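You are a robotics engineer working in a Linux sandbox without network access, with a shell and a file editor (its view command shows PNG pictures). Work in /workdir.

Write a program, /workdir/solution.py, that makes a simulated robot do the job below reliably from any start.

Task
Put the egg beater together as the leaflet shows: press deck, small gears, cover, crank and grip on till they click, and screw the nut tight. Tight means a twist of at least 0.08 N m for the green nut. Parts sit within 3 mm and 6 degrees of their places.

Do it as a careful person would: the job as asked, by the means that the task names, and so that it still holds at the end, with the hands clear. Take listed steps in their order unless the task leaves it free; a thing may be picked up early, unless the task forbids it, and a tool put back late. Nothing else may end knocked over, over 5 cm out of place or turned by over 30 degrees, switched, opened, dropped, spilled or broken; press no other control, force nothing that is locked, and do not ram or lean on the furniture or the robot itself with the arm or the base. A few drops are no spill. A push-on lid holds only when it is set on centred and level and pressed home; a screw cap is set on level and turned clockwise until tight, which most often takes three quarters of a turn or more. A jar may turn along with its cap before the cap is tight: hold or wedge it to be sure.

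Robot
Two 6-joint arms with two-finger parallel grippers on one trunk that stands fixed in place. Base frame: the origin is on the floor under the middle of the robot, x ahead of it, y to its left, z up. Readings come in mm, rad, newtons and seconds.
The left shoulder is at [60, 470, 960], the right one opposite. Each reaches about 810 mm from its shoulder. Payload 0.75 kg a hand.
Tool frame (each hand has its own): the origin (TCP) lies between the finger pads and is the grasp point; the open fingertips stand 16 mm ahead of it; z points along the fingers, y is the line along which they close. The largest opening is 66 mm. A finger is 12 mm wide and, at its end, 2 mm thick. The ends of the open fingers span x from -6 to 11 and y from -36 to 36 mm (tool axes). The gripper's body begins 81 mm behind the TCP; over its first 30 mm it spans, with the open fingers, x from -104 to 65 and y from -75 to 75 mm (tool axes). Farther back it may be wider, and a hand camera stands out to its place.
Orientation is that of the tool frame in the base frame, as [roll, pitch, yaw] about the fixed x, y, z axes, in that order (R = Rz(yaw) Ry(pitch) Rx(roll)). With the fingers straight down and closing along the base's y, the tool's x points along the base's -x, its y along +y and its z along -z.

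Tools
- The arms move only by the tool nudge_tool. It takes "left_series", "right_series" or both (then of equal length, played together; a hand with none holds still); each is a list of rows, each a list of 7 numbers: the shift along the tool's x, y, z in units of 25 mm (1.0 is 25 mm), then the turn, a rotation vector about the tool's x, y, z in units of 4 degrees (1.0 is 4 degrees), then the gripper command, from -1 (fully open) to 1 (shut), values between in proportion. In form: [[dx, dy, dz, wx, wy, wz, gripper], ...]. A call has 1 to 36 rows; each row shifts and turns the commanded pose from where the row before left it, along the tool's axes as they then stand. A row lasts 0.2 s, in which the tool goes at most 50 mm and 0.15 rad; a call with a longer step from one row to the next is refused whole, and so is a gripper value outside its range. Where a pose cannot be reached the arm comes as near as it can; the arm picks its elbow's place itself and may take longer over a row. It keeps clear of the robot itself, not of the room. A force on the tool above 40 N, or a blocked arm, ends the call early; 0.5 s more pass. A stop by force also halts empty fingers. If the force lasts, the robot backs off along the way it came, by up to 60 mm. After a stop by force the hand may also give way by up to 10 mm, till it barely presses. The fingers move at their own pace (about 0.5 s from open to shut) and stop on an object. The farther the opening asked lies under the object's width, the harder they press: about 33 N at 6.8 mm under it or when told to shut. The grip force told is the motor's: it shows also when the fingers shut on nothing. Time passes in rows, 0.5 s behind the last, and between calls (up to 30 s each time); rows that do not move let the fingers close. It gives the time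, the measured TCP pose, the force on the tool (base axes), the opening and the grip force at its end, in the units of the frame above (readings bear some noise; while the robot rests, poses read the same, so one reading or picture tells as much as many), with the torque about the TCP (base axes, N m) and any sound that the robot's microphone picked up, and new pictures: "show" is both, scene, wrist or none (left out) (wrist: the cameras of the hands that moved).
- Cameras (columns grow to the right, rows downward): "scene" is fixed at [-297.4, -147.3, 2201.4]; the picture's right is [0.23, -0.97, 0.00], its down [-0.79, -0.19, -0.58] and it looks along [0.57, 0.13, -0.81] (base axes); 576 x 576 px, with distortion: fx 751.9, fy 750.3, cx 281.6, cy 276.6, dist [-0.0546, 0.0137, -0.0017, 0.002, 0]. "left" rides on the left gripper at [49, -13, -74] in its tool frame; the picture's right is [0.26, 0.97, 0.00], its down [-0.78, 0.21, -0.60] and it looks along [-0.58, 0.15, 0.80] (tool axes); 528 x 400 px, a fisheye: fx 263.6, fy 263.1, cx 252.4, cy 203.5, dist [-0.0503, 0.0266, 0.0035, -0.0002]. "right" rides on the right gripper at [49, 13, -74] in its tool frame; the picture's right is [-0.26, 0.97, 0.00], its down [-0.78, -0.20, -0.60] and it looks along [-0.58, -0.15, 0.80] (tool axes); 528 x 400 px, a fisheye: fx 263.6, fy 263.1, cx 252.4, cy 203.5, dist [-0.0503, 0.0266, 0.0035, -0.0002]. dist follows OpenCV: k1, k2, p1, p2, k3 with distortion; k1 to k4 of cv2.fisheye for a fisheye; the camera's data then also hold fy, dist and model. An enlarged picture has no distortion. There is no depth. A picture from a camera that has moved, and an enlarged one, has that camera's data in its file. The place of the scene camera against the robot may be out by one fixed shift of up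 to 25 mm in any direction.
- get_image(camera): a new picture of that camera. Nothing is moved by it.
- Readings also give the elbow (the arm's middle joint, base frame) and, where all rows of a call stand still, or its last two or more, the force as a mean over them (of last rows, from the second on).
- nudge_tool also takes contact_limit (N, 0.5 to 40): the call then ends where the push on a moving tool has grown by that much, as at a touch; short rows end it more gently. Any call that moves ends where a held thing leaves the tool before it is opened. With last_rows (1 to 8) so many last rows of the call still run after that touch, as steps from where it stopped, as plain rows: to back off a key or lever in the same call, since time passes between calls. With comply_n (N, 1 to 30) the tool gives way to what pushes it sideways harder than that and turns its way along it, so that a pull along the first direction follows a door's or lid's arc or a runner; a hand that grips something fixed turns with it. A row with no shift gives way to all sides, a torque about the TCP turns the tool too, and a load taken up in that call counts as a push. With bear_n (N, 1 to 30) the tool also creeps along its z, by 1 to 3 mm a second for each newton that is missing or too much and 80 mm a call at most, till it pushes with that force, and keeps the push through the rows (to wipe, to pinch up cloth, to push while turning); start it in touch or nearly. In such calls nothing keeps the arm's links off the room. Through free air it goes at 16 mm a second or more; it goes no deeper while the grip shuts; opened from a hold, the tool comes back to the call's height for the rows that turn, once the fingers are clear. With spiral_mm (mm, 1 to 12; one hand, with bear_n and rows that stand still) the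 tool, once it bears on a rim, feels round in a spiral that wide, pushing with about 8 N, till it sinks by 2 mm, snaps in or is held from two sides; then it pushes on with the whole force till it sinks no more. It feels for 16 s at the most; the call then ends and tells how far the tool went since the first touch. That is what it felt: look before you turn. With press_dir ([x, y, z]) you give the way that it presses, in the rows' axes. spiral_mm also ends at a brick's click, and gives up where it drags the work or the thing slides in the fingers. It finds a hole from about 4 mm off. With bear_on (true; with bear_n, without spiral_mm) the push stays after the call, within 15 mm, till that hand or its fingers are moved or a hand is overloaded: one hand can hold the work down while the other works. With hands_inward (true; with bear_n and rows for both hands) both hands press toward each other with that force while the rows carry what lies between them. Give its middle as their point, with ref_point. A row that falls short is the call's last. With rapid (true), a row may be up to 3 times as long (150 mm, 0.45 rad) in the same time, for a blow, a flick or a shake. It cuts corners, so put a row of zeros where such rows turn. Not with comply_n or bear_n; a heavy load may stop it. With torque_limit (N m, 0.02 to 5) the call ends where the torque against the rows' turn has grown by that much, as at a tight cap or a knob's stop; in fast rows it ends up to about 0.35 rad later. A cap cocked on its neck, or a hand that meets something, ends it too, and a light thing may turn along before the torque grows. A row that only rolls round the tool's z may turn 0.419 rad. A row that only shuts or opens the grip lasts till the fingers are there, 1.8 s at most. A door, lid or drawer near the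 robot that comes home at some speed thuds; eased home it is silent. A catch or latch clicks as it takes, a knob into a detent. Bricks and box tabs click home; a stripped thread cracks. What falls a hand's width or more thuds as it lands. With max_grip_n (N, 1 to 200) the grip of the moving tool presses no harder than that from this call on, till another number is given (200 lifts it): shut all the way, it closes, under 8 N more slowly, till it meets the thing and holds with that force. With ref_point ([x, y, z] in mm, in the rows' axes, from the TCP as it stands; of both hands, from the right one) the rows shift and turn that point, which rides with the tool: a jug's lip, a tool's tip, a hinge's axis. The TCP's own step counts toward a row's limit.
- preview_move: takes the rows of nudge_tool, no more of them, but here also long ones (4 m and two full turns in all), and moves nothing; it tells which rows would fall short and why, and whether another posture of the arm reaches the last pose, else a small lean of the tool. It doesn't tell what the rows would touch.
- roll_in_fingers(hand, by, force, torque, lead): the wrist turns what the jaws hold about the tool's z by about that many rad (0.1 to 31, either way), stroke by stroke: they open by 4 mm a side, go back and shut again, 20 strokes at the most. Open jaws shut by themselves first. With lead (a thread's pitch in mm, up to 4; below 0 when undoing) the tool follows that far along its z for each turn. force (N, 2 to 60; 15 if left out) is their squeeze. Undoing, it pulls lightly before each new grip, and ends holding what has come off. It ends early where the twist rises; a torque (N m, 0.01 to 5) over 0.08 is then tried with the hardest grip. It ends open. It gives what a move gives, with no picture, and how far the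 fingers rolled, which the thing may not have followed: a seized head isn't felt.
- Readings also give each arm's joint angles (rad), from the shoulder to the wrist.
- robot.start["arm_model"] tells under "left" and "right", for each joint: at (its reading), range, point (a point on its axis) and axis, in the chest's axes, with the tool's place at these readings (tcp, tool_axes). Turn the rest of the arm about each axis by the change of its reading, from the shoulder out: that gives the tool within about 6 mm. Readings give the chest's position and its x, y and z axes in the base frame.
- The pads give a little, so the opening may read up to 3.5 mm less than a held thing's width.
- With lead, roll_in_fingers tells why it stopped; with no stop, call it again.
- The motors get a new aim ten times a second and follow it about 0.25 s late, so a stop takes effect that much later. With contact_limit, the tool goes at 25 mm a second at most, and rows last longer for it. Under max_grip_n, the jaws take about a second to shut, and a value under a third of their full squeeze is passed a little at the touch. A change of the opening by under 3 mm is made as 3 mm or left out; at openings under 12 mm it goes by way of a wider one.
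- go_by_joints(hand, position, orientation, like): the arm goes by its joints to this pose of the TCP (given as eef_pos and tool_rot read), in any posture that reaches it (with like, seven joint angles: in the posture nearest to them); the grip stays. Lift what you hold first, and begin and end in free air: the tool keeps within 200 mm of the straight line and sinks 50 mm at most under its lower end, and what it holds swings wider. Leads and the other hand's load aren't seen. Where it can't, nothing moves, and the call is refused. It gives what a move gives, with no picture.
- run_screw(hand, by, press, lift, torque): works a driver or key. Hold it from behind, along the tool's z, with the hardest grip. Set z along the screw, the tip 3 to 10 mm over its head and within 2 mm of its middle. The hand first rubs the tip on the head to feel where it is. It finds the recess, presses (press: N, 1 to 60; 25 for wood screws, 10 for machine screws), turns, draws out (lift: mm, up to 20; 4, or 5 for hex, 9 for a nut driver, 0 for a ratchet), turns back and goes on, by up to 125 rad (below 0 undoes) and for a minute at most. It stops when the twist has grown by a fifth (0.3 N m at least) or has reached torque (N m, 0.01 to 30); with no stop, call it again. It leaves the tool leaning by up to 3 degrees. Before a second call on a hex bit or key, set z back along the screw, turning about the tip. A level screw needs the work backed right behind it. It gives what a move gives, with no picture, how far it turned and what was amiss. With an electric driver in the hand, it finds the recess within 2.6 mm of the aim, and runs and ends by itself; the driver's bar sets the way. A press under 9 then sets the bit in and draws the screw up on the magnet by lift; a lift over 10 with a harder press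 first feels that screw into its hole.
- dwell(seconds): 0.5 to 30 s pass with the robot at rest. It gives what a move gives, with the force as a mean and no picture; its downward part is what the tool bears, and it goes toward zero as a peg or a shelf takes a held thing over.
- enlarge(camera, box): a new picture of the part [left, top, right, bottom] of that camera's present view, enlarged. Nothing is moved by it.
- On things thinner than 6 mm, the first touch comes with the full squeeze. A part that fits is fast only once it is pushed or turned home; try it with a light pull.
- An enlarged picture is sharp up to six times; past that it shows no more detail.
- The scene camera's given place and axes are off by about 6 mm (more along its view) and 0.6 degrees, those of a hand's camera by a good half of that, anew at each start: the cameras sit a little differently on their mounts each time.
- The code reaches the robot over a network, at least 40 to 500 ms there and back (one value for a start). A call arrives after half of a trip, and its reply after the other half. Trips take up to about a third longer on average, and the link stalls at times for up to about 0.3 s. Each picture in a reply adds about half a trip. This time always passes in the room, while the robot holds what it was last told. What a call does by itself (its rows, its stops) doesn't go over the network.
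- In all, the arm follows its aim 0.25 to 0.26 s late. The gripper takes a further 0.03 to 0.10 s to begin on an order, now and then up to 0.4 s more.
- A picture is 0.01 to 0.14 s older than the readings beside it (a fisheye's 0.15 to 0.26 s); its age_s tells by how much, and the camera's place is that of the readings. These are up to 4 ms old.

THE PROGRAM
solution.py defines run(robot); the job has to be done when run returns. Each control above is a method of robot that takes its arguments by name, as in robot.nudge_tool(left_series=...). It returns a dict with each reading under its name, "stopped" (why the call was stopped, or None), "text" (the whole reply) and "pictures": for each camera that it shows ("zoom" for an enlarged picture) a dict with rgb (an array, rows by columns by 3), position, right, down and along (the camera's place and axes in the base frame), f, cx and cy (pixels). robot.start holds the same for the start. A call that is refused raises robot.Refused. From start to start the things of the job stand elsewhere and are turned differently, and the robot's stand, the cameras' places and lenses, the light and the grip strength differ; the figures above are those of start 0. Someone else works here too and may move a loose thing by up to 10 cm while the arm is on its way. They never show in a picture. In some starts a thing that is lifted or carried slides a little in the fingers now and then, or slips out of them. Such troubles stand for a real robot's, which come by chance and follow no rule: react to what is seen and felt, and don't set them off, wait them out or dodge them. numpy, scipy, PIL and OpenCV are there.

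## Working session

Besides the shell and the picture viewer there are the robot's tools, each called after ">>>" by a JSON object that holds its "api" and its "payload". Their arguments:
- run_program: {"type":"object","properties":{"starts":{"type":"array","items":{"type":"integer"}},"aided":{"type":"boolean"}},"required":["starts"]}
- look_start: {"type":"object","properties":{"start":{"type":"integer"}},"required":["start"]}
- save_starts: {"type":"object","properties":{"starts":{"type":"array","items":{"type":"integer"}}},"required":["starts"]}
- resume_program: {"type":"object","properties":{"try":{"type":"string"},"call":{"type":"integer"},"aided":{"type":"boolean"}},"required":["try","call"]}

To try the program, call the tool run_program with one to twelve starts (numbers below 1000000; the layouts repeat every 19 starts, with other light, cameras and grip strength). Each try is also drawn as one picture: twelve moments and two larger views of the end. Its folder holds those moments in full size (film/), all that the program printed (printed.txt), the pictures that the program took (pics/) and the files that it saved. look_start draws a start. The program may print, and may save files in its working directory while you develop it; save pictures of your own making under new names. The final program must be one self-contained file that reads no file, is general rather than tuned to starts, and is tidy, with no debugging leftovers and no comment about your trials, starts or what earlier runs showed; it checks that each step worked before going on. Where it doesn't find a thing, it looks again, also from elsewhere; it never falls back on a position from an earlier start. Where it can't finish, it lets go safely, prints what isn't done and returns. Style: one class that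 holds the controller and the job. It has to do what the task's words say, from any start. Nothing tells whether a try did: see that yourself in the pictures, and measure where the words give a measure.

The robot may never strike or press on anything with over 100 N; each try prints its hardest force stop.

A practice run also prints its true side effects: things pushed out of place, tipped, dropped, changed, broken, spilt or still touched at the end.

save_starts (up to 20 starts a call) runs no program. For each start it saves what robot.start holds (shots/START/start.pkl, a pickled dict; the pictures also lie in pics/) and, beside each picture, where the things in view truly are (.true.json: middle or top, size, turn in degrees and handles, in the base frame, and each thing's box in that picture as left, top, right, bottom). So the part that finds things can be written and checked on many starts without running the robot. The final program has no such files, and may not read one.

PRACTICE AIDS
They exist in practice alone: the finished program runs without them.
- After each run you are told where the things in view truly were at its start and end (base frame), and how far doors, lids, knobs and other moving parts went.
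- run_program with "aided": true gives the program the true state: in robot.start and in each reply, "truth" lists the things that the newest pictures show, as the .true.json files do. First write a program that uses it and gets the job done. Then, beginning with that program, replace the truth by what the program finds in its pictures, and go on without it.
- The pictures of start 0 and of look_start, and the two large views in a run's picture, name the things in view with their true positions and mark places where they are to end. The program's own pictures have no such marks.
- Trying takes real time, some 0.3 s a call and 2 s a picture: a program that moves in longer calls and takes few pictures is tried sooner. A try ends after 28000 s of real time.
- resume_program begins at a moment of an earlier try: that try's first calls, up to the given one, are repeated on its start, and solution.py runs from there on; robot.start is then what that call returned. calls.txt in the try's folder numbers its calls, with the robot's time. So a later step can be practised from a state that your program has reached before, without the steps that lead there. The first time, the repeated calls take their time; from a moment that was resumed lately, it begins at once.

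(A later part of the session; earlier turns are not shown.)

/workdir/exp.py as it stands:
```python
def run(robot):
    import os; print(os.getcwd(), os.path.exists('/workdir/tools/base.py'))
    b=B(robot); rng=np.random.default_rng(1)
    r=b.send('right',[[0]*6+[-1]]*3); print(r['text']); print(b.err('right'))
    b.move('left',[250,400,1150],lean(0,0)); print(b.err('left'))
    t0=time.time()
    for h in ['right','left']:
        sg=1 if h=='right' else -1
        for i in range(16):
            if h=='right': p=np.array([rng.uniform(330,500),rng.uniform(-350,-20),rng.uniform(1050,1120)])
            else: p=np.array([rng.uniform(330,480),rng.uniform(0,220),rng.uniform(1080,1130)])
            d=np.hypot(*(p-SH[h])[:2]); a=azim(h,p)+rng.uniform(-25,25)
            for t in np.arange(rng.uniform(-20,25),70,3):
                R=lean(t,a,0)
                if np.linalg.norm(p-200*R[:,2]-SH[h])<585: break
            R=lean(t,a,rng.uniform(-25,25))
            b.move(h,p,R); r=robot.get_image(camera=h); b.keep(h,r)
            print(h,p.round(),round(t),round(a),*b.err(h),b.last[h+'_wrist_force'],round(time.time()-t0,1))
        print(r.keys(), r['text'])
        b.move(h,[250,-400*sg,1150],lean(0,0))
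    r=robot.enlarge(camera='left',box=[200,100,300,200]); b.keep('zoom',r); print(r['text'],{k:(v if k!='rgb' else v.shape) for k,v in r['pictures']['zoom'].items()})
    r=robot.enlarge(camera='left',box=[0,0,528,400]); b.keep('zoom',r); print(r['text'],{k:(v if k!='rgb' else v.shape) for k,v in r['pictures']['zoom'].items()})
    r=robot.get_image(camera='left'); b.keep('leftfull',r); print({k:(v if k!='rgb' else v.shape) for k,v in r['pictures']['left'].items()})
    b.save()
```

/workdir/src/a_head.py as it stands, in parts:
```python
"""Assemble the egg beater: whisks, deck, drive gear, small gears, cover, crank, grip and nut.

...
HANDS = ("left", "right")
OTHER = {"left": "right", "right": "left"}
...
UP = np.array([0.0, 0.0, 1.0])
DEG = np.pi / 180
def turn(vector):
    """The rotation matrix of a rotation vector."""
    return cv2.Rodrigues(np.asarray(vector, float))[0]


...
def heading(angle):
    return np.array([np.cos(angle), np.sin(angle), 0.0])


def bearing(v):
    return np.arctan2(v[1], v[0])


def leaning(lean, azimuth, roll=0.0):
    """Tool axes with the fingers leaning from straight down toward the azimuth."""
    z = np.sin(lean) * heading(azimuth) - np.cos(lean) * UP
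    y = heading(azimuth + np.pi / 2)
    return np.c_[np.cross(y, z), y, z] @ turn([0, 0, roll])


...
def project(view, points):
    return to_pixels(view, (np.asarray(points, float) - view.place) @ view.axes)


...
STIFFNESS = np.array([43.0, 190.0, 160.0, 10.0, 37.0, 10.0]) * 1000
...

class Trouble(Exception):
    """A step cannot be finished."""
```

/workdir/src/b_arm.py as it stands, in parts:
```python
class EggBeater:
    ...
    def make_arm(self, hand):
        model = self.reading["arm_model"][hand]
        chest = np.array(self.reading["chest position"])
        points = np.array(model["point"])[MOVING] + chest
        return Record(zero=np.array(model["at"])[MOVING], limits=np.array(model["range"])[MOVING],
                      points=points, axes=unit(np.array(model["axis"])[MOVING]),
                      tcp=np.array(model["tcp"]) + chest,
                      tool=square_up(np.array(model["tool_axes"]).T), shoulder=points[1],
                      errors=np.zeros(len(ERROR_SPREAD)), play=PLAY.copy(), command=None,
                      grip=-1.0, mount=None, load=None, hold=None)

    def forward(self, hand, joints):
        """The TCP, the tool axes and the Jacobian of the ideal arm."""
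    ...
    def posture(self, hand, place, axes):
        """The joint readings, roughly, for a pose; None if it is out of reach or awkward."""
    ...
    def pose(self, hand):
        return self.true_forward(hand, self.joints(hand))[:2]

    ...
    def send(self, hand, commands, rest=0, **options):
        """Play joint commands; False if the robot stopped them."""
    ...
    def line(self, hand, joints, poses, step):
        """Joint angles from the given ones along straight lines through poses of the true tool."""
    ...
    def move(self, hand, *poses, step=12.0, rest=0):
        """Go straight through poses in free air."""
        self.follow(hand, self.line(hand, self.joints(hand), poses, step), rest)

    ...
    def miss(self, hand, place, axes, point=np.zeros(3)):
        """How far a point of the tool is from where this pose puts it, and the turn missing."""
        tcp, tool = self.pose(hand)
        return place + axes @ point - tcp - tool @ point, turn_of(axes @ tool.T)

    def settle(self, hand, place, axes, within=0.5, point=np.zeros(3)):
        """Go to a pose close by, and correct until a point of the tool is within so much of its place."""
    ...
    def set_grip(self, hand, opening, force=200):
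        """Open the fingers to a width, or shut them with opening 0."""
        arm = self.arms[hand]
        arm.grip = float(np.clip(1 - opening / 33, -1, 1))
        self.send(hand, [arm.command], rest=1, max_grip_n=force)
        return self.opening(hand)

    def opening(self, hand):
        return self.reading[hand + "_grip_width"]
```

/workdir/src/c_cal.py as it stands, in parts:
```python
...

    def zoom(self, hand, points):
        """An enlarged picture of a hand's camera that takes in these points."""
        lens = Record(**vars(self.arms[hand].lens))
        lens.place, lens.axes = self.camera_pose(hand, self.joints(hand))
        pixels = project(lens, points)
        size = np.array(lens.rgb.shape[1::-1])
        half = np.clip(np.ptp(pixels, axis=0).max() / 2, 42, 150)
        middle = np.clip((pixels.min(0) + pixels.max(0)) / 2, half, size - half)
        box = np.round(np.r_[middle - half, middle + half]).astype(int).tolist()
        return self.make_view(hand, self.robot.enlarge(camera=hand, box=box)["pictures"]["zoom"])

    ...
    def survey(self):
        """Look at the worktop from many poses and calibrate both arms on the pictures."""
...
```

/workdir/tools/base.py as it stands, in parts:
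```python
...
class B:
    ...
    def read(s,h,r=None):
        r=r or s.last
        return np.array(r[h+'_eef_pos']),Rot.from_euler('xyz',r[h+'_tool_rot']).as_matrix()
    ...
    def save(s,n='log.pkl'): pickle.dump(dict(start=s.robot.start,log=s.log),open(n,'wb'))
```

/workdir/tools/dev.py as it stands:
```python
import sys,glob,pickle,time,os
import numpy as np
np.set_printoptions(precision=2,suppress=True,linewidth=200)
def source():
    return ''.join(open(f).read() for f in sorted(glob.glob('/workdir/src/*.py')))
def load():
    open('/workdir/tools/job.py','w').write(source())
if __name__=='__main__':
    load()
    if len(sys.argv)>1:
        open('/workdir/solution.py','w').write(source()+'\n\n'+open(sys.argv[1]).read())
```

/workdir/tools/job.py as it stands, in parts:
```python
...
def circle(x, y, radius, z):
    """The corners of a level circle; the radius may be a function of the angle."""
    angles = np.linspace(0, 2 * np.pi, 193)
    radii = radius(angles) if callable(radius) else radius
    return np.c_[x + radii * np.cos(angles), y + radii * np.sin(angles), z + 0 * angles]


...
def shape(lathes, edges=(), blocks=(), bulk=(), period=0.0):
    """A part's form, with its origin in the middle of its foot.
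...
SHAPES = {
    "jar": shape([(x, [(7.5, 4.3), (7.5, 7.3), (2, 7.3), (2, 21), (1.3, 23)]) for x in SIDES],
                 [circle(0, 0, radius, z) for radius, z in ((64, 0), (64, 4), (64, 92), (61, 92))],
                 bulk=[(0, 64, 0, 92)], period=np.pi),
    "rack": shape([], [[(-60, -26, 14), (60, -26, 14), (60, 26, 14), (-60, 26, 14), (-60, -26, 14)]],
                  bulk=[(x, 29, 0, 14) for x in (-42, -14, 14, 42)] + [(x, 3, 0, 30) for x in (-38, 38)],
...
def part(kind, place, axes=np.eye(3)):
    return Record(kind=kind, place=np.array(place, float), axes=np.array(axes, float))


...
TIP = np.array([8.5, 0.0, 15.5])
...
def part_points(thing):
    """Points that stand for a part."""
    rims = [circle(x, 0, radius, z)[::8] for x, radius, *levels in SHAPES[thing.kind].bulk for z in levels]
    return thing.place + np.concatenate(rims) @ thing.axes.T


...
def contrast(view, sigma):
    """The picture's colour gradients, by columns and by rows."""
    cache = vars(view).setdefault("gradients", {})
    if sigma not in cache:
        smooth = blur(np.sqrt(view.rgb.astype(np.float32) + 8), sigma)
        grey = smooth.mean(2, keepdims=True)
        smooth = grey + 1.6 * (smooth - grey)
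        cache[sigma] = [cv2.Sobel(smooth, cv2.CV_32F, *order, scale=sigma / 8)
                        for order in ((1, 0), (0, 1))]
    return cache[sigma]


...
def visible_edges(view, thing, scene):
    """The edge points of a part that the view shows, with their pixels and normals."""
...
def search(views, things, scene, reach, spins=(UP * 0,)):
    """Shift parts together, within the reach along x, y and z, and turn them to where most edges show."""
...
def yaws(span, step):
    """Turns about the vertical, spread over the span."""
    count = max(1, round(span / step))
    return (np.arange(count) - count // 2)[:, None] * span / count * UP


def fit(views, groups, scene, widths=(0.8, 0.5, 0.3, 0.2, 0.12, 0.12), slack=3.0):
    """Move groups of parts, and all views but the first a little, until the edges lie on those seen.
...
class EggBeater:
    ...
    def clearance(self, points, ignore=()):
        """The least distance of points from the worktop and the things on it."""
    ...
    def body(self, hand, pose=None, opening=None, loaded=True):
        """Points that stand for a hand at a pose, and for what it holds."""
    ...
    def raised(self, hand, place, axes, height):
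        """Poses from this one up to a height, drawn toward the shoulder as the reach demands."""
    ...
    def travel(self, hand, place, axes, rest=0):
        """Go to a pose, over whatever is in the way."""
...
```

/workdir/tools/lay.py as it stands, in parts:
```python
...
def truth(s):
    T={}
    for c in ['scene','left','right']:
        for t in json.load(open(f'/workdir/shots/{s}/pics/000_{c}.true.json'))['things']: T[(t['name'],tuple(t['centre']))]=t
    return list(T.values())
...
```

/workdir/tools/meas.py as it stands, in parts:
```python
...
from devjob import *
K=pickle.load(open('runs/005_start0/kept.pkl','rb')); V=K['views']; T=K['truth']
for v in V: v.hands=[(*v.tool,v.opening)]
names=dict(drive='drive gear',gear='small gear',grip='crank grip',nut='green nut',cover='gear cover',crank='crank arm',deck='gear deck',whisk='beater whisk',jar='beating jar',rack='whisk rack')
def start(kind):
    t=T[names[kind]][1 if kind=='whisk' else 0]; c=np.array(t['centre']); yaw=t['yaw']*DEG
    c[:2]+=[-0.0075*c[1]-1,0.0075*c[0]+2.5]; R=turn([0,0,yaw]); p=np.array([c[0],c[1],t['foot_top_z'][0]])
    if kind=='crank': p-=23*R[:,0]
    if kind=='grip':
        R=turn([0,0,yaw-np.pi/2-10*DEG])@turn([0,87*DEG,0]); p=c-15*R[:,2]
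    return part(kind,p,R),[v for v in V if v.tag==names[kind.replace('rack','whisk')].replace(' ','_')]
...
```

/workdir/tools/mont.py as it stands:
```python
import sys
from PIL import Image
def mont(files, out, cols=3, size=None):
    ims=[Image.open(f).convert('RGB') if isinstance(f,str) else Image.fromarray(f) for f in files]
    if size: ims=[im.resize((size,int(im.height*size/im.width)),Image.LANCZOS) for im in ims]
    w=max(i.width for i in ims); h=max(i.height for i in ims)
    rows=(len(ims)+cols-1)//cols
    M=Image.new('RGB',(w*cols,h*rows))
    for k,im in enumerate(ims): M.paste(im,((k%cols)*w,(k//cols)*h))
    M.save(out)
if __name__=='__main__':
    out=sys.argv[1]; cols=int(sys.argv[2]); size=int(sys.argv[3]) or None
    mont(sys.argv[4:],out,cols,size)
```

```bash
cd /workdir && cat > src/e_hand.py <<'EOF'

    # ---- Taking and holding ----

    @staticmethod
    def grasp_pose(thing, lean, azimuth):
        """The tool's pose for holding an upright part."""
        axes = leaning(lean, azimuth)
        return thing.place + GRASPS[thing.kind].height * thing.axes[:, 2] + heading(azimuth) - axes @ TIP, axes

    def room_at(self, hand, pose, opening, ignore, rise=30):
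        """The clearance of a hand on its way down to a pose; None if it cannot get there."""
        poses = [pose, *self.raised(hand, *pose, pose[0][2] + rise)]
        if any(self.posture(hand, *each) is None for each in (poses[0], poses[-1])):
            return None
        points = np.concatenate([self.body(hand, each, opening, loaded=False) for each in poses])
        return self.clearance(points[np.linalg.norm(points - pose[0], axis=1) > 0], ignore)

    def locate(self, thing, views, reach=5):
        """Fit a part that stands free to close views; the share of its edges that was found."""
        period = SHAPES[thing.kind].period
        search(views, [thing], self.things, (reach, reach, 0))
        if period:
            search(views, [thing], self.things, (1.2, 1.2, 0.8), yaws(min(period, 0.3), min(period / 8, 0.03)))
        tilt = 0.015 if thing.kind == "whisk" else 0
        found = fit(views, [([thing], thing.place.copy(), [2, 2, 0.3, tilt, tilt, 0.05])], self.things)
        self.show("locate", views, [thing], found)
        return found[..., 0].sum() / max(found[..., 1].sum(), 1)

    def take_up(self, hand, thing, lean, azimuth):
        arm, grasp = self.arms[hand], GRASPS[thing.kind]
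        place, axes = self.grasp_pose(thing, lean, azimuth)
        self.set_grip(hand, grasp.width + 16)
        self.travel(hand, *self.raised(hand, place, axes, place[2] + 30)[-1])
        self.locate(thing, [self.zoom(hand, part_points(thing), 8)])
        place, axes = self.grasp_pose(thing, lean, azimuth)
        self.move(hand, (place + 6 * UP, axes))
        self.settle(hand, place, axes, 0.6)
        width = self.set_grip(hand, 0)
        print(f"took the {thing.kind}: {width:.1f} wide")
        tcp, tool = self.pose(hand)
        arm.load, arm.hold = thing, ((thing.place - tcp) @ tool, tool.T @ thing.axes)
        arm.hold[0][1] -= (arm.hold[0] + grasp.height * arm.hold[1][:, 2])[1]
        self.move(hand, *self.raised(hand, tcp, tool, tcp[2] + 22), step=6)

    def let_go(self, hand, margin=10):
        arm = self.arms[hand]
        width, arm.load = GRASPS[arm.load.kind].width, None
        self.set_grip(hand, width + margin)

    # ---- Setting on ----

    def carry_pose(self, hand, spot, spin=0.0):
        """The tool's pose that holds its load upright with its foot at a spot, turned by so much."""
        arm = self.arms[hand]
        tool = self.pose(hand)[1]
        axes = turn(spin * UP) @ turn(np.cross(tool @ arm.hold[1][:, 2], UP)) @ tool
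        axes = turn(np.cross(axes @ arm.hold[1][:, 2], UP)) @ axes
        return spot - axes @ arm.hold[0], axes

    def watch(self, hand, spot, worker):
        """Bring a hand's camera to where it sees a spot from the side of the other hand's work."""
        busy = cKDTree(np.concatenate([self.body(OTHER[hand], (worker[0] + rise * UP, worker[1]))
                                       for rise in (-25, 0, 25)]))
        facing = bearing(worker[1][:, 2])
        best = -np.inf, None
        for azimuth in self.azimuth(hand, spot) + np.arange(-40, 41, 10) * DEG:
            for down in np.array([12, 22, 32]) * DEG:
                for distance in (150, 180, 210, 250, 300):
                    axes = leaning(70 * DEG - down, azimuth)
                    place = (spot - distance * (np.cos(down) * heading(azimuth) - np.sin(down) * UP)
                             - axes @ self.arms[hand].mount[0])
                    merit = (abs(np.sin(azimuth - facing)) - distance / 300 - abs(down - 22 * DEG))
                    if merit > best[0] and self.posture(hand, place, axes) is not None:
                        points = self.body(hand, (place, axes), 66)
                        if min(self.clearance(points), busy.query(points)[0].min() - 10) > 24:
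                            best = merit, (place, axes)
        if best[1] is None:
            raise Trouble(f"the {hand} camera cannot be brought near")
        self.travel(hand, *best[1])

    def sight(self, hand, pin, reach):
        """Fit the load and the beater to close views of both cameras."""
        arm = self.arms[hand]
        load = arm.load
        span = np.r_[part_points(load), pin + 12 * np.r_[np.eye(3), -np.eye(3)]]
        views = [self.zoom(side, span, 2) for side in (hand, OTHER[hand])]
        period = SHAPES[load.kind].period
        search(views, self.built, self.things, (reach, reach, 1))
        search(views, [load], self.things, (reach, reach, reach))
        if 0 < period < 1:
            search(views, [load], self.things, (0.8, 0.8, 0.8), yaws(period, period / 8))
        tcp, tool = self.pose(hand)
        groups = [([load], tcp + tool @ TIP, [1.5, 1.5, 1.5, 0.03, 0.03, 0.03]),
                  (self.built, self.built[0].place.copy(), [2, 2, 0.7, 0.002, 0.002, 0.02])]
        found = fit(views, groups, self.things)
        arm.hold = (load.place - tcp) @ tool, tool.T @ load.axes
        self.show("sight", views, [load, *self.built], found)

    def sink(self, hand, place, axes, force, step=2.0):
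        """Go straight down to a pose, pushing with up to this force; how far above it the hand stays."""
        arm = self.arms[hand]
        push, heard = 0.0, len(self.sounds)
        height = self.pose(hand)[0][2]
        while height - place[2] > 0.4 and len(self.sounds) == heard:
            now = self.joints(hand)
            goal = np.r_[place[:2], max(height - (1.0 if push else step), place[2] - 0.5)]
            joints = self.line(hand, now, [(goal, axes)], 99)[-1]
            bend = -push * self.forward(hand, now)[2][2] / STIFFNESS
            self.send(hand, [joints - np.where(joints > now, arm.play[1], arm.play[0]) + bend])
            before, height = height, self.pose(hand)[0][2]
            self.trace("sink", hand, place, axes, push)
            if before - height < 0.4:
                if push >= force:
                    break
                push = min(force, push + max(1.5, 0.4 * push))
            elif before - height > 1.5:
                push = 0.0
        return height - place[2]

    def show(self, *_):
        pass

    def trace(self, *_):
        pass
EOF
python3 - <<'EOF'
s=open('src/a_head.py').read()
s=s.replace('''

class Trouble''','''
# How high above its foot each part is held, and its width there.
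GRASPS = {kind: Record(height=height, width=width) for kind, height, width in (
    ("whisk", 82, 6), ("deck", 32, 10), ("drive", 19, 20), ("gear", 9.7, 14), ("cover", 25.7, 32),
    ("crank", 2.5, 28), ("grip", 4, 18), ("nut", 2.5, 26))}


class Trouble''')
open('src/a_head.py','w').write(s)
s=open('src/c_cal.py').read()
s=s.replace('''    def zoom(self, hand, points):
        """An enlarged picture of a hand's camera that takes in these points."""''','''    def zoom(self, hand, points, margin):
        """An enlarged picture of a hand's camera that takes in these points with a margin."""''')
s=s.replace('''        pixels = project(lens, points)
        size = np.array(lens.rgb.shape[1::-1])
        half = np.clip(np.ptp(pixels, axis=0).max() / 2, 42, 150)''','''        size = np.array(lens.rgb.shape[1::-1])
        pixels = np.clip(project(lens, points), 0, size)
        margin *= lens.focal[0] / np.linalg.norm(points.mean(0) - lens.place)
        half = np.clip(np.ptp(pixels, axis=0).max() / 2 + margin, 42, 150)''')
open('src/c_cal.py','w').write(s)
EOF
cat > tools/devjob.py <<'EOF'
from dev import *; from job import *
from PIL import Image
import copy,traceback
NAMES=dict(drive='drive gear',gear='small gear',grip='crank grip',nut='green nut',cover='gear cover',crank='crank arm',deck='gear deck',whisk='beater whisk',jar='beating jar',rack='whisk rack')
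class Dev(EggBeater):
    """dev helpers: keep views, checkpoint state for resume"""
    def __init__(s,robot):
        s.calls=0; s.kept=[]; s.raw=robot; s.log=[]; s.nshow=0; outer=s
        class W:
            start=robot.start; Refused=getattr(robot,'Refused',Exception)
            def __getattr__(w,n):
                def f(**k):
                    outer.calls+=1; r=getattr(robot,n)(**k)
                    if 'truth' in r: outer.note_truth(r['truth'])
                    return r
                return f
        s.truth={}
        if 'arm_model' in robot.start: super().__init__(W())
        else: s.robot=W()
        if 'truth' in robot.start: s.note_truth(robot.start['truth'])
    def note_truth(s,T):
        for n in {t['name'] for t in T}:
            new=[t for t in T if t['name']==n]
            if n in('small gear','beater whisk') and len(new)==1 and len(s.truth.get(n,[]))==2:
                old=s.truth[n]; k=int(np.argmin([np.linalg.norm(np.subtract(o['centre'],new[0]['centre'])) for o in old])); old[k]=new[0]
            else: s.truth[n]=new
    def take(s,r):
        n=len(s.sounds); super().take(r)
        for x in s.sounds[n:]: print('   SOUND',s.calls,x)
        if r['stopped']: print('   STOPPED',s.calls,r['stopped'])
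        for h in HANDS:
            a=s.arms[h]
            if a.command is not None: s.log.append((s.calls,h,s.joints(h),a.command.copy(),np.r_[r[h+'_wrist_force'],r[h+'_wrist_torque']]))
    def from_truth(s):
        s.things=[]
        for kind,n in NAMES.items():
            for t in s.truth[n]:
                c=np.array(t['centre']); yaw=t['yaw']*DEG; c[:2]+=[-0.0075*c[1]+3,0.0075*c[0]+1]
                R=turn([0,0,yaw]); p=np.array([c[0],c[1],t['foot_top_z'][0]])
                if kind=='crank': p-=23*R[:,0]
                if kind=='grip': R=turn([0,0,yaw-100*DEG])@turn([0,87*DEG,0]); p=c-15*R[:,2]
                s.things.append(part(kind,p,R))
        s.built=s.things[:0]+[s.get('jar')]; d=s.get('deck').place
        s.area=Record(back=max(t.place[0]+SHAPES[t.kind].bulk[-1][1] for t in s.things)+10,left=d[1]+.4*d[0]+140)
    def get(s,kind,k=0): return [t for t in s.things if t.kind==kind][k]
    def keep(s,tag,v):
        v.tag=tag; v.tool=s.pose(v.hand); s.kept.append(v); Image.fromarray(v.rgb).save(f'k{len(s.kept)-1:03d}_{tag}.png'); return v
    def show(s,tag,views,things,found):
        name=f's{s.nshow:03d}_{tag}_{things[0].kind}'; s.nshow+=1
        print(f'  [{s.calls}]',name,things[0].place,'tilt',things[0].axes[:2,2]/DEG,'yaw',round(bearing(things[0].axes[:,0])/DEG,1),'found',np.asarray(found).astype(int).tolist())
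        mont([overlay(v,things,s.things,k=1.5) for v in views],name+'.jpg',len(views))
        pickle.dump(dict(views=[Record(**{k:x for k,x in vars(v).items() if k!='gradients'}) for v in views],things=s.things,shown=things,built=s.built,arms=s.arms),open(name+'.pkl','wb'))
    def trace(s,tag,hand,place,axes,push=0):
        a=s.arms[hand]; pt=a.hold[0] if a.load is not None else np.zeros(3); d,w=s.miss(hand,place,axes,pt)
        print(f'    {tag} [{s.calls}] off',-d,'rot',-w/DEG,'push %.1f'%push,'F',np.array(s.reading[hand+'_wrist_force']),'w',s.opening(hand))
    def dump(s): pickle.dump(dict(views=s.kept,arms=s.arms,truth=s.truth,log=s.log),open('kept.pkl','wb'))
    def checkpoint(s,name):
        print('CHECKPOINT',name,'call',s.calls)
        pickle.dump({k:v for k,v in vars(s).items() if k not in('robot','raw','kept','log')},open(f'cp_{name}.pkl','wb'))
    def restore(s,path):
        vars(s).update(pickle.load(open(path,'rb')))
def ball(c,r): return np.asarray(c,float)+r*np.r_[np.eye(3),-np.eye(3)]
def overlay(v,things,scene=None,k=2,flip=True):
    im=cv2.resize(v.rgb,None,fx=k,fy=k,interpolation=cv2.INTER_CUBIC)
    for i,t in enumerate(things):
        pts,px,n=visible_edges(v,t,scene or things)
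        for p in px: cv2.circle(im,tuple(int(x) for x in np.round(((p+.5)*k-.5)*8)),7,(0,255,255) if i==0 else (255,0,255),-1,cv2.LINE_AA,3)
    return np.ascontiguousarray(im[::-1,::-1]) if flip and v.hand!='scene' else im
from mont import mont
EOF
python3 tools/dev.py
cat > solution.py <<'EOF'
import sys; sys.path.insert(0,'/workdir/tools')
from devjob import *
def run(robot):
    j=Dev(robot)
    try:
        V=j.survey()
        for v in V: j.keep('survey',v)
        j.checkpoint('cal')
    finally: j.dump()
EOF
```

```text
(no output)
```

>>> {"api": "run_program", "payload": {"starts": [0,1,2,3,4,5,6,7,8,9], "aided": true}}

```text
start 0: the program ran to its end; ended at 55 s after 31 calls; force stops 0; side effects: none; picture: runs/008_start0/film.png
truly, at the start (base frame, mm): beating jar middle [547.0, 24.0, 946.0], turned 88.0 degrees; beater whisk middle [410.0, 231.0, 968.0], turned -108.0 degrees; beater whisk middle [387.0, 159.0, 968.0], turned -108.0 degrees; drive gear middle [561.0, -337.0, 923.0], turned -117.0 degrees; gear deck middle [546.0, 201.0, 936.0], turned -73.0 degrees; small gear middle [403.0, -264.0, 909.0], turned 11.0 degrees; small gear middle [468.0, -128.0, 909.0], turned -37.0 degrees; gear cover middle [568.0, -190.0, 916.0], turned -111.0 degrees; crank arm middle [406.0, 19.0, 913.0], turned -123.0 degrees; crank grip middle [499.0, -287.0, 910.0], turned -55.0 degrees; green nut middle [393.0, -164.0, 908.0], turned -50.0 degrees; whisk rack middle [398.0, 195.0, 914.0], turned -108.0 degrees; oven mode dial middle [319.0, -30.0, 796.0], turned to 0.0 degrees (shut 0.0, open 270.0); leaflet middle [592.0, 474.0, 1033.0], turned -22.0 degrees; oven temperature dial middle [319.0, -370.0, 796.0], turned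 to 0.0 degrees (shut 0.0, open 260.0)
truly, at the end (base frame, mm): beating jar middle [547.0, 24.0, 946.0], turned 88.0 degrees; beater whisk middle [410.0, 231.0, 968.0], turned -108.0 degrees; beater whisk middle [387.0, 159.0, 968.0], turned -108.0 degrees; drive gear middle [561.0, -337.0, 923.0], turned -117.0 degrees; gear deck middle [546.0, 201.0, 936.0], turned -73.0 degrees; small gear middle [403.0, -264.0, 909.0], turned 11.0 degrees; small gear middle [468.0, -128.0, 909.0], turned -37.0 degrees; gear cover middle [568.0, -190.0, 916.0], turned -111.0 degrees; crank arm middle [406.0, 19.0, 913.0], turned -123.0 degrees; crank grip middle [499.0, -287.0, 910.0], turned -55.0 degrees; green nut middle [393.0, -164.0, 908.0], turned -50.0 degrees; whisk rack middle [398.0, 195.0, 914.0], turned -108.0 degrees; oven temperature dial middle [319.0, -370.0, 796.0], turned to 0.0 degrees (shut 0.0, open 260.0); leaflet middle [592.0, 474.0, 1033.0], turned -22.0 degrees
truly, parts that move: oven mode dial turns from 0 (shut) to 270 (open) degrees: 0 at the start, 0 to 0 on the way, 0 at the end; oven temperature dial turns from 0 (shut) to 260 (open) degrees: 0 at the start, 0 to 0 on the way, 0 at the end; back left burner knob turns from 0 (shut) to 180 (open) degrees: 0 at the start, 0 to 0 on the way, 0 at the end
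calibrated on 3330 patches that agree to 0.44 mm
CHECKPOINT cal call 31

start 1: the program ran to its end; ended at 47 s after 31 calls; force stops 0; side effects: none; picture: runs/008_start1/film.png
truly, at the start (base frame, mm): beating jar middle [499.0, 7.0, 946.0], turned -94.0 degrees; beater whisk middle [329.0, 232.0, 968.0], turned -81.0 degrees; beater whisk middle [340.0, 157.0, 968.0], turned -81.0 degrees; drive gear middle [481.0, -218.0, 923.0], turned 5.0 degrees; gear deck middle [492.0, 188.0, 936.0], turned 41.0 degrees; small gear middle [405.0, -141.0, 909.0], turned -25.0 degrees; small gear middle [475.0, -124.0, 909.0], turned -30.0 degrees; gear cover middle [373.0, -286.0, 916.0], turned 122.0 degrees; crank arm middle [340.0, 70.0, 913.0], turned 157.0 degrees; crank grip middle [483.0, -290.0, 910.0], turned -86.0 degrees; green nut middle [379.0, -30.0, 908.0], turned -87.0 degrees; whisk rack middle [334.0, 195.0, 914.0], turned -81.0 degrees; oven mode dial middle [269.0, -30.0, 796.0], turned to 0.0 degrees (shut 0.0, open 270.0); leaflet middle [554.0, 480.0, 1033.0], turned -22.0 degrees; oven temperature dial middle [269.0, -370.0, 796.0], turned to 0.0 degrees (shut 0.0, open 260.0)
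truly, at the end (base frame, mm): beating jar middle [499.0, 7.0, 946.0], turned -94.0 degrees; beater whisk middle [329.0, 232.0, 968.0], turned -81.0 degrees; beater whisk middle [340.0, 157.0, 968.0], turned -81.0 degrees; drive gear middle [481.0, -218.0, 923.0], turned 5.0 degrees; gear deck middle [492.0, 188.0, 936.0], turned 41.0 degrees; small gear middle [405.0, -141.0, 909.0], turned -25.0 degrees; small gear middle [475.0, -124.0, 909.0], turned -30.0 degrees; gear cover middle [373.0, -286.0, 916.0], turned 122.0 degrees; crank arm middle [340.0, 70.0, 913.0], turned 157.0 degrees; crank grip middle [483.0, -290.0, 910.0], turned -86.0 degrees; green nut middle [379.0, -30.0, 908.0], turned -87.0 degrees; whisk rack middle [334.0, 195.0, 914.0], turned -81.0 degrees; oven temperature dial middle [269.0, -370.0, 796.0], turned to 0.0 degrees (shut 0.0, open 260.0); leaflet middle [554.0, 480.0, 1033.0], turned -22.0 degrees
truly, parts that move: oven mode dial turns from 0 (shut) to 270 (open) degrees: 0 at the start, 0 to 0 on the way, 0 at the end; oven temperature dial turns from 0 (shut) to 260 (open) degrees: 0 at the start, 0 to 0 on the way, 0 at the end; back left burner knob turns from 0 (shut) to 180 (open) degrees: 0 at the start, 0 to 0 on the way, 0 at the end; front left burner knob turns from 0 (shut) to 180 (open) degrees: 0 at the start, 0 to 0 on the way, 0 at the end
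calibrated on 3291 patches that agree to 0.54 mm
CHECKPOINT cal call 31

start 2: the program ran to its end; ended at 49 s after 31 calls; force stops 0; side effects: none; picture: runs/008_start2/film.png
truly, at the start (base frame, mm): beating jar middle [536.0, 71.0, 946.0], turned -101.0 degrees; beater whisk middle [391.0, 284.0, 968.0], turned -85.0 degrees; beater whisk middle [398.0, 208.0, 968.0], turned -85.0 degrees; drive gear middle [454.0, -255.0, 923.0], turned 94.0 degrees; gear deck middle [529.0, 249.0, 936.0], turned -176.0 degrees; small gear middle [418.0, -85.0, 909.0], turned -161.0 degrees; small gear middle [599.0, -175.0, 909.0], turned -31.0 degrees; gear cover middle [516.0, -115.0, 916.0], turned -94.0 degrees; crank arm middle [392.0, 117.0, 913.0], turned 7.0 degrees; crank grip middle [416.0, -151.0, 910.0], turned -49.0 degrees; green nut middle [553.0, -240.0, 908.0], turned 129.0 degrees; whisk rack middle [394.0, 246.0, 914.0], turned -85.0 degrees; oven mode dial middle [319.0, 20.0, 796.0], turned to 0.0 degrees (shut 0.0, open 270.0); oven temperature dial middle [319.0, -320.0, 796.0], turned to 0.0 degrees (shut 0.0, open 260.0)
truly, at the end (base frame, mm): beating jar middle [536.0, 71.0, 946.0], turned -101.0 degrees; beater whisk middle [391.0, 284.0, 968.0], turned -85.0 degrees; beater whisk middle [398.0, 208.0, 968.0], turned -85.0 degrees; drive gear middle [454.0, -255.0, 923.0], turned 94.0 degrees; gear deck middle [529.0, 249.0, 936.0], turned -176.0 degrees; small gear middle [418.0, -85.0, 909.0], turned -161.0 degrees; small gear middle [599.0, -175.0, 909.0], turned -31.0 degrees; gear cover middle [516.0, -115.0, 916.0], turned -94.0 degrees; crank arm middle [392.0, 117.0, 913.0], turned 7.0 degrees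; crank grip middle [416.0, -151.0, 910.0], turned -49.0 degrees; green nut middle [553.0, -240.0, 908.0], turned 129.0 degrees; whisk rack middle [394.0, 246.0, 914.0], turned -85.0 degrees; oven temperature dial middle [319.0, -320.0, 796.0], turned to 0.0 degrees (shut 0.0, open 260.0); leaflet middle [592.0, 524.0, 1033.0], turned -22.0 degrees
truly, parts that move: oven mode dial turns from 0 (shut) to 270 (open) degrees: 0 at the start, 0 to 0 on the way, 0 at the end; oven temperature dial turns from 0 (shut) to 260 (open) degrees: 0 at the start, 0 to 0 on the way, 0 at the end; back left burner knob turns from 0 (shut) to 180 (open) degrees: 0 at the start, 0 to 0 on the way, 0 at the end
calibrated on 3523 patches that agree to 0.40 mm
CHECKPOINT cal call 31

start 3: the program ran to its end; ended at 49 s after 31 calls; force stops 0; side effects: none; picture: runs/008_start3/film.png
truly, at the start (base frame, mm): beating jar middle [447.0, 36.0, 946.0], turned 94.0 degrees; beater whisk middle [301.0, 263.0, 968.0], turned -81.0 degrees; beater whisk middle [313.0, 188.0, 968.0], turned -81.0 degrees; drive gear middle [338.0, -313.0, 923.0], turned 174.0 degrees; gear deck middle [433.0, 198.0, 936.0], turned -89.0 degrees; small gear middle [475.0, -356.0, 909.0], turned 21.0 degrees; small gear middle [318.0, -218.0, 909.0], turned 79.0 degrees; gear cover middle [433.0, -180.0, 916.0], turned -28.0 degrees; crank arm middle [299.0, 1.0, 913.0], turned -180.0 degrees; crank grip middle [309.0, -71.0, 910.0], turned -156.0 degrees; green nut middle [398.0, -286.0, 908.0], turned -70.0 degrees; whisk rack middle [307.0, 226.0, 914.0], turned -81.0 degrees; oven mode dial middle [219.0, -30.0, 796.0], turned to 0.0 degrees (shut 0.0, open 270.0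); oven temperature dial middle [219.0, -370.0, 796.0], turned to 0.0 degrees (shut 0.0, open 260.0); leaflet middle [492.0, 479.0, 1033.0], turned -23.0 degrees
truly, at the end (base frame, mm): beating jar middle [447.0, 36.0, 946.0], turned 94.0 degrees; beater whisk middle [301.0, 263.0, 968.0], turned -81.0 degrees; beater whisk middle [313.0, 188.0, 968.0], turned -81.0 degrees; drive gear middle [338.0, -313.0, 923.0], turned 174.0 degrees; gear deck middle [433.0, 198.0, 936.0], turned -89.0 degrees; small gear middle [475.0, -356.0, 909.0], turned 21.0 degrees; small gear middle [318.0, -218.0, 909.0], turned 79.0 degrees; gear cover middle [433.0, -180.0, 916.0], turned -28.0 degrees; crank arm middle [299.0, 1.0, 913.0], turned -180.0 degrees; crank grip middle [309.0, -71.0, 910.0], turned -156.0 degrees; green nut middle [398.0, -286.0, 908.0], turned -70.0 degrees; whisk rack middle [307.0, 226.0, 914.0], turned -81.0 degrees; leaflet middle [492.0, 479.0, 1033.0], turned -23.0 degrees; oven temperature dial middle [219.0, -370.0, 796.0], turned to 0.0 degrees (shut 0.0, open 260.0)
truly, parts that move: oven mode dial turns from 0 (shut) to 270 (open) degrees: 0 at the start, 0 to 0 on the way, 0 at the end; oven temperature dial turns from 0 (shut) to 260 (open) degrees: 0 at the start, 0 to 0 on the way, 0 at the end; back left burner knob turns from 0 (shut) to 180 (open) degrees: 0 at the start, 0 to 0 on the way, 0 at the end; front left burner knob turns from 0 (shut) to 180 (open) degrees: 0 at the start, 0 to 0 on the way, 0 at the end
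calibrated on 2467 patches that agree to 0.48 mm
CHECKPOINT cal call 31

start 4: the program ran to its end; ended at 50 s after 31 calls; force stops 0; side effects: none; picture: runs/008_start4/film.png
truly, at the start (base frame, mm): beating jar middle [464.0, 71.0, 946.0], turned -171.0 degrees; beater whisk middle [367.0, 300.0, 968.0], turned -100.0 degrees; beater whisk middle [353.0, 225.0, 968.0], turned -100.0 degrees; drive gear middle [398.0, -223.0, 923.0], turned 55.0 degrees; gear deck middle [504.0, 236.0, 936.0], turned -84.0 degrees; small gear middle [322.0, 169.0, 909.0], turned -150.0 degrees; small gear middle [507.0, -159.0, 909.0], turned 91.0 degrees; gear cover middle [410.0, -105.0, 916.0], turned 1.0 degrees; crank arm middle [338.0, 76.0, 913.0], turned 86.0 degrees; crank grip middle [312.0, -192.0, 910.0], turned 148.0 degrees; green nut middle [553.0, -204.0, 908.0], turned 81.0 degrees; whisk rack middle [360.0, 262.0, 914.0], turned -100.0 degrees; oven mode dial middle [269.0, 20.0, 796.0], turned to 0.0 degrees (shut 0.0, open 270.0); oven temperature dial middle [269.0, -320.0, 796.0], turned to 0.0 degrees (shut 0.0, open 260.0)
truly, at the end (base frame, mm): beating jar middle [464.0, 71.0, 946.0], turned -171.0 degrees; beater whisk middle [367.0, 300.0, 968.0], turned -100.0 degrees; beater whisk middle [353.0, 225.0, 968.0], turned -100.0 degrees; drive gear middle [398.0, -223.0, 923.0], turned 55.0 degrees; gear deck middle [504.0, 236.0, 936.0], turned -84.0 degrees; small gear middle [322.0, 169.0, 909.0], turned -150.0 degrees; small gear middle [507.0, -159.0, 909.0], turned 91.0 degrees; gear cover middle [410.0, -105.0, 916.0], turned 1.0 degrees; crank arm middle [338.0, 76.0, 913.0], turned 86.0 degrees;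 crank grip middle [312.0, -192.0, 910.0], turned 148.0 degrees; green nut middle [553.0, -204.0, 908.0], turned 81.0 degrees; whisk rack middle [360.0, 262.0, 914.0], turned -100.0 degrees; oven temperature dial middle [269.0, -320.0, 796.0], turned to 0.0 degrees (shut 0.0, open 260.0); leaflet middle [542.0, 524.0, 1033.0], turned -22.0 degrees
truly, parts that move: oven mode dial turns from 0 (shut) to 270 (open) degrees: 0 at the start, 0 to 0 on the way, 0 at the end; oven temperature dial turns from 0 (shut) to 260 (open) degrees: 0 at the start, 0 to 0 on the way, 0 at the end; back left burner knob turns from 0 (shut) to 180 (open) degrees: 0 at the start, 0 to 0 on the way, 0 at the end; front left burner knob turns from 0 (shut) to 180 (open) degrees: 0 at the start, 0 to 0 on the way, 0 at the end
calibrated on 3421 patches that agree to 0.42 mm
CHECKPOINT cal call 31

start 5: the program ran to its end; ended at 48 s after 31 calls; force stops 0; side effects: none; picture: runs/008_start5/film.png
truly, at the start (base frame, mm): beating jar middle [468.0, 81.0, 946.0], turned -163.0 degrees; beater whisk middle [296.0, 358.0, 968.0], turned -69.0 degrees; beater whisk middle [323.0, 287.0, 968.0], turned -69.0 degrees; drive gear middle [371.0, -268.0, 923.0], turned 130.0 degrees; gear deck middle [447.0, 277.0, 936.0], turned -97.0 degrees; small gear middle [472.0, -199.0, 909.0], turned 43.0 degrees; small gear middle [384.0, -206.0, 909.0], turned 44.0 degrees; gear cover middle [442.0, -105.0, 916.0], turned -111.0 degrees; crank arm middle [329.0, -52.0, 913.0], turned -114.0 degrees; crank grip middle [293.0, -178.0, 910.0], turned 149.0 degrees; green nut middle [301.0, 165.0, 908.0], turned -176.0 degrees; whisk rack middle [309.0, 322.0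, 914.0], turned -69.0 degrees; back left burner knob middle [598.0, -492.0, 917.0], turned to 0.0 degrees (shut 0.0, open 180.0); oven mode dial middle [219.0, 70.0, 796.0], turned to 0.0 degrees (shut 0.0, open 270.0); oven temperature dial middle [219.0, -270.0, 796.0], turned to 0.0 degrees (shut 0.0, open 260.0); front left burner knob middle [658.0, -492.0, 917.0], turned to 0.0 degrees (shut 0.0, open 180.0)
truly, at the end (base frame, mm): beating jar middle [468.0, 81.0, 946.0], turned -163.0 degrees; beater whisk middle [296.0, 358.0, 968.0], turned -69.0 degrees; beater whisk middle [323.0, 287.0, 968.0], turned -69.0 degrees; drive gear middle [371.0, -268.0, 923.0], turned 130.0 degrees; gear deck middle [447.0, 277.0, 936.0], turned -97.0 degrees; small gear middle [472.0, -199.0, 909.0], turned 43.0 degrees; small gear middle [384.0, -206.0, 909.0], turned 44.0 degrees; gear cover middle [442.0, -105.0, 916.0], turned -111.0 degrees; crank arm middle [329.0, -52.0, 913.0], turned -114.0 degrees; crank grip middle [293.0, -178.0, 910.0], turned 149.0 degrees; green nut middle [301.0, 165.0, 908.0], turned -176.0 degrees; whisk rack middle [309.0, 322.0, 914.0], turned -69.0 degrees; oven temperature dial middle [219.0, -270.0, 796.0], turned to 0.0 degrees (shut 0.0, open 260.0); leaflet middle [494.0, 575.0, 1033.0], turned -22.0 degrees; back left burner knob middle [598.0, -492.0, 917.0], turned to 0.0 degrees (shut 0.0, open 180.0)
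truly, parts that move: back left burner knob turns from 0 (shut) to 180 (open) degrees: 0 at the start, 0 to 0 on the way, 0 at the end; oven mode dial turns from 0 (shut) to 270 (open) degrees: 0 at the start, 0 to 0 on the way, 0 at the end; oven temperature dial turns from 0 (shut) to 260 (open) degrees: 0 at the start, 0 to 0 on the way, 0 at the end; front left burner knob turns from 0 (shut) to 180 (open) degrees: 0 at the start, 0 to 0 on the way, 0 at the end; back middle burner knob turns from 0 (shut) to 180 (open) degrees: 0 at the start, 0 to 0 on the way, 0 at the end
calibrated on 3464 patches that agree to 0.48 mm
CHECKPOINT cal call 31

start 6: the program ran to its end; ended at 49 s after 31 calls; force stops 0; side effects: none; picture: runs/008_start6/film.png
truly, at the start (base frame, mm): beating jar middle [433.0, -22.0, 946.0], turned -80.0 degrees; beater whisk middle [293.0, 206.0, 968.0], turned -101.0 degrees; beater whisk middle [279.0, 131.0, 968.0], turned -101.0 degrees; drive gear middle [312.0, -49.0, 923.0], turned 161.0 degrees; gear deck middle [418.0, 185.0, 936.0], turned 93.0 degrees; small gear middle [485.0, -215.0, 909.0], turned 35.0 degrees; small gear middle [398.0, -418.0, 909.0], turned -161.0 degrees; gear cover middle [375.0, -197.0, 916.0], turned 68.0 degrees; crank arm middle [280.0, 57.0, 913.0], turned 2.0 degrees; crank grip middle [274.0, -181.0, 910.0], turned -177.0 degrees; green nut middle [359.0, -313.0, 908.0], turned 57.0 degrees; leaflet middle [490.0, 476.0, 1033.0], turned -23.0 degrees; oven mode dial middle [219.0, -30.0, 796.0], turned to 0.0 degrees (shut 0.0, open 270.0); whisk rack middle [286.0, 169.0, 914.0], turned -101.0 degrees; oven temperature dial middle [219.0, -370.0, 796.0],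 turned to 0.0 degrees (shut 0.0, open 260.0); front middle burner cap middle [675.0, -150.0, 924.0], turned -90.0 degrees
truly, at the end (base frame, mm): beating jar middle [433.0, -22.0, 946.0], turned -80.0 degrees; beater whisk middle [293.0, 206.0, 968.0], turned -101.0 degrees; beater whisk middle [279.0, 131.0, 968.0], turned -101.0 degrees; drive gear middle [312.0, -49.0, 923.0], turned 161.0 degrees; gear deck middle [418.0, 185.0, 936.0], turned 93.0 degrees; small gear middle [485.0, -215.0, 909.0], turned 35.0 degrees; small gear middle [398.0, -418.0, 909.0], turned -161.0 degrees; gear cover middle [375.0, -197.0, 916.0], turned 68.0 degrees; crank arm middle [280.0, 57.0, 913.0], turned 2.0 degrees; crank grip middle [274.0, -181.0, 910.0], turned -177.0 degrees; green nut middle [359.0, -313.0, 908.0], turned 57.0 degrees; whisk rack middle [286.0, 169.0, 914.0], turned -101.0 degrees; leaflet middle [490.0, 476.0, 1033.0], turned -23.0 degrees; oven temperature dial middle [219.0, -370.0, 796.0], turned to 0.0 degrees (shut 0.0, open 260.0)
truly, parts that move: oven mode dial turns from 0 (shut) to 270 (open) degrees: 0 at the start, 0 to 0 on the way, 0 at the end; oven temperature dial turns from 0 (shut) to 260 (open) degrees: 0 at the start, 0 to 0 on the way, 0 at the end; back left burner knob turns from 0 (shut) to 180 (open) degrees: 0 at the start, 0 to 0 on the way, 0 at the end; front left burner knob turns from 0 (shut) to 180 (open) degrees: 0 at the start, 0 to 0 on the way, 0 at the end
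calibrated on 3368 patches that agree to 0.45 mm
CHECKPOINT cal call 31

start 7: the program ran to its end; ended at 47 s after 31 calls; force stops 0; side effects: none; picture: runs/008_start7/film.png
truly, at the start (base frame, mm): beating jar middle [441.0, 91.0, 946.0], turned -173.0 degrees; beater whisk middle [313.0, 311.0, 968.0], turned -90.0 degrees; beater whisk middle [314.0, 235.0, 968.0], turned -90.0 degrees; drive gear middle [341.0, -50.0, 923.0], turned 3.0 degrees; gear deck middle [436.0, 247.0, 936.0], turned -91.0 degrees; small gear middle [399.0, -267.0, 909.0], turned 136.0 degrees; small gear middle [459.0, -249.0, 909.0], turned 158.0 degrees; gear cover middle [455.0, -103.0, 916.0], turned -49.0 degrees; crank arm middle [305.0, 153.0, 913.0], turned 80.0 degrees; crank grip middle [336.0, -326.0, 910.0], turned -56.0 degrees; green nut middle [312.0, -162.0, 908.0], turned 136.0 degrees; whisk rack middle [313.0, 273.0, 914.0], turned -90.0 degrees; oven mode dial middle [219.0, 20.0, 796.0], turned to 0.0 degrees (shut 0.0, open 270.0); leaflet middle [480.0, 525.0, 1033.0], turned -23.0 degrees; oven temperature dial middle [219.0, -320.0, 796.0], turned to 0.0 degrees (shut 0.0, open 260.0); front left burner cap middle [675.0, 190.0, 924.0], turned -90.0 degrees
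truly, at the end (base frame, mm): beating jar middle [441.0, 91.0, 946.0], turned -173.0 degrees; beater whisk middle [313.0, 311.0, 968.0], turned -90.0 degrees; beater whisk middle [314.0, 235.0, 968.0], turned -90.0 degrees; drive gear middle [341.0, -50.0, 923.0], turned 3.0 degrees; gear deck middle [436.0, 247.0, 936.0], turned -91.0 degrees; small gear middle [399.0, -267.0, 909.0], turned 136.0 degrees; small gear middle [459.0, -249.0, 909.0], turned 158.0 degrees; gear cover middle [455.0, -103.0, 916.0], turned -49.0 degrees; crank arm middle [305.0, 153.0, 913.0], turned 80.0 degrees; crank grip middle [336.0, -326.0, 910.0], turned -56.0 degrees; green nut middle [312.0, -162.0, 908.0], turned 136.0 degrees; whisk rack middle [313.0, 273.0, 914.0], turned -90.0 degrees; leaflet middle [480.0, 525.0, 1033.0], turned -23.0 degrees; oven temperature dial middle [219.0, -320.0, 796.0], turned to 0.0 degrees (shut 0.0, open 260.0); back left burner knob middle [598.0, -542.0, 917.0], turned to 0.0 degrees (shut 0.0, open 180.0)
truly, parts that move: oven mode dial turns from 0 (shut) to 270 (open) degrees: 0 at the start, 0 to 0 on the way, 0 at the end; oven temperature dial turns from 0 (shut) to 260 (open) degrees: 0 at the start, 0 to 0 on the way, 0 at the end; back left burner knob turns from 0 (shut) to 180 (open) degrees: 0 at the start, 0 to 0 on the way, 0 at the end; front left burner knob turns from 0 (shut) to 180 (open) degrees: 0 at the start, 0 to 0 on the way, 0 at the end
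calibrated on 2957 patches that agree to 0.37 mm
CHECKPOINT cal call 31

start 8: the program ran to its end; ended at 54 s after 31 calls; force stops 0; side effects: none; picture: runs/008_start8/film.png
truly, at the start (base frame, mm): beating jar middle [399.0, 4.0, 946.0], turned -85.0 degrees; beater whisk middle [300.0, 258.0, 968.0], turned -90.0 degrees; beater whisk middle [300.0, 182.0, 968.0], turned -90.0 degrees; drive gear middle [283.0, 100.0, 923.0], turned 6.0 degrees; gear deck middle [417.0, 215.0, 936.0], turned -91.0 degrees; small gear middle [289.0, -361.0, 909.0], turned -179.0 degrees; small gear middle [262.0, -177.0, 909.0], turned -30.0 degrees; gear cover middle [453.0, -384.0, 916.0], turned -157.0 degrees; crank arm middle [334.0, -143.0, 913.0], turned -20.0 degrees; crank grip middle [435.0, -210.0, 910.0], turned -33.0 degrees; green nut middle [317.0, -283.0, 908.0], turned 25.0 degrees; whisk rack middle [300.0, 220.0, 914.0], turned -90.0 degrees; oven mode dial middle [219.0, -30.0, 796.0], turned to 0.0 degrees (shut 0.0, open 270.0); oven temperature dial middle [219.0, -370.0, 796.0], turned to 0.0 degrees (shut 0.0, open 260.0)
truly, at the end (base frame, mm): beating jar middle [399.0, 4.0, 946.0], turned -85.0 degrees; beater whisk middle [300.0, 258.0, 968.0], turned -90.0 degrees; beater whisk middle [300.0, 182.0, 968.0], turned -90.0 degrees; drive gear middle [283.0, 100.0, 923.0], turned 6.0 degrees; gear deck middle [417.0, 215.0, 936.0], turned -91.0 degrees; small gear middle [289.0, -361.0, 909.0], turned -179.0 degrees; small gear middle [262.0, -177.0, 909.0], turned -30.0 degrees; gear cover middle [453.0, -384.0, 916.0], turned -157.0 degrees; crank arm middle [334.0, -143.0, 913.0], turned -20.0 degrees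; crank grip middle [435.0, -210.0, 910.0], turned -33.0 degrees; green nut middle [317.0, -283.0, 908.0], turned 25.0 degrees; whisk rack middle [300.0, 220.0, 914.0], turned -90.0 degrees; leaflet middle [498.0, 474.0, 1033.0], turned -23.0 degrees; oven temperature dial middle [219.0, -370.0, 796.0], turned to 0.0 degrees (shut 0.0, open 260.0)
truly, parts that move: oven mode dial turns from 0 (shut) to 270 (open) degrees: 0 at the start, 0 to 0 on the way, 0 at the end; oven temperature dial turns from 0 (shut) to 260 (open) degrees: 0 at the start, 0 to 0 on the way, 0 at the end; back left burner knob turns from 0 (shut) to 180 (open) degrees: 0 at the start, 0 to 0 on the way, 0 at the end; front left burner knob turns from 0 (shut) to 180 (open) degrees: 0 at the start, 0 to 0 on the way, 0 at the end
calibrated on 3328 patches that agree to 0.43 mm
CHECKPOINT cal call 31

start 9: the program ran to its end; ended at 59 s after 31 calls; force stops 0; side effects: none; picture: runs/008_start9/film.png
truly, at the start (base frame, mm): beating jar middle [415.0, -58.0, 946.0], turned 100.0 degrees; beater whisk middle [306.0, 262.0, 968.0], turned -100.0 degrees; beater whisk middle [293.0, 187.0, 968.0], turned -100.0 degrees; drive gear middle [262.0, -230.0, 923.0], turned 89.0 degrees; gear deck middle [446.0, 209.0, 936.0], turned -20.0 degrees; small gear middle [454.0, -422.0, 909.0], turned -131.0 degrees; small gear middle [290.0, -122.0, 909.0], turned 76.0 degrees; gear cover middle [377.0, -231.0, 916.0], turned 89.0 degrees; crank arm middle [316.0, 70.0, 913.0], turned 166.0 degrees; crank grip middle [413.0, -320.0, 910.0], turned -7.0 degrees; green nut middle [481.0, -205.0, 908.0], turned -171.0 degrees; whisk rack middle [300.0, 225.0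, 914.0], turned -100.0 degrees; oven mode dial middle [219.0, -30.0, 796.0], turned to 0.0 degrees (shut 0.0, open 270.0); leaflet middle [490.0, 473.0, 1033.0], turned -20.0 degrees; oven temperature dial middle [219.0, -370.0, 796.0], turned to 0.0 degrees (shut 0.0, open 260.0)
truly, at the end (base frame, mm): beating jar middle [415.0, -58.0, 946.0], turned 100.0 degrees; beater whisk middle [306.0, 262.0, 968.0], turned -100.0 degrees; beater whisk middle [293.0, 187.0, 968.0], turned -100.0 degrees; drive gear middle [262.0, -230.0, 923.0], turned 89.0 degrees; gear deck middle [446.0, 209.0, 936.0], turned -20.0 degrees; small gear middle [454.0, -422.0, 909.0], turned -131.0 degrees; small gear middle [290.0, -122.0, 909.0], turned 76.0 degrees; gear cover middle [377.0, -231.0, 916.0], turned 89.0 degrees; crank arm middle [316.0, 70.0, 913.0], turned 166.0 degrees; crank grip middle [413.0, -320.0, 910.0], turned -7.0 degrees; green nut middle [481.0, -205.0, 908.0], turned -171.0 degrees; whisk rack middle [300.0, 225.0, 914.0], turned -100.0 degrees; leaflet middle [490.0, 473.0, 1033.0], turned -20.0 degrees; oven temperature dial middle [219.0, -370.0, 796.0], turned to 0.0 degrees (shut 0.0, open 260.0)
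truly, parts that move: oven mode dial turns from 0 (shut) to 270 (open) degrees: 0 at the start, 0 to 0 on the way, 0 at the end; oven temperature dial turns from 0 (shut) to 260 (open) degrees: 0 at the start, 0 to 0 on the way, 0 at the end; back left burner knob turns from 0 (shut) to 180 (open) degrees: 0 at the start, 0 to 0 on the way, 0 at the end; front left burner knob turns from 0 (shut) to 180 (open) degrees: 0 at the start, 0 to 0 on the way, 0 at the end
calibrated on 3505 patches that agree to 0.34 mm
CHECKPOINT cal call 31
```

```bash
ls /workdir/runs
```

```text
001_start0
003_start0
004_start0
005_start0
006_start0
007_start0
008_start0
008_start1
008_start2
008_start3
008_start4
008_start5
008_start6
008_start7
008_start8
008_start9
```

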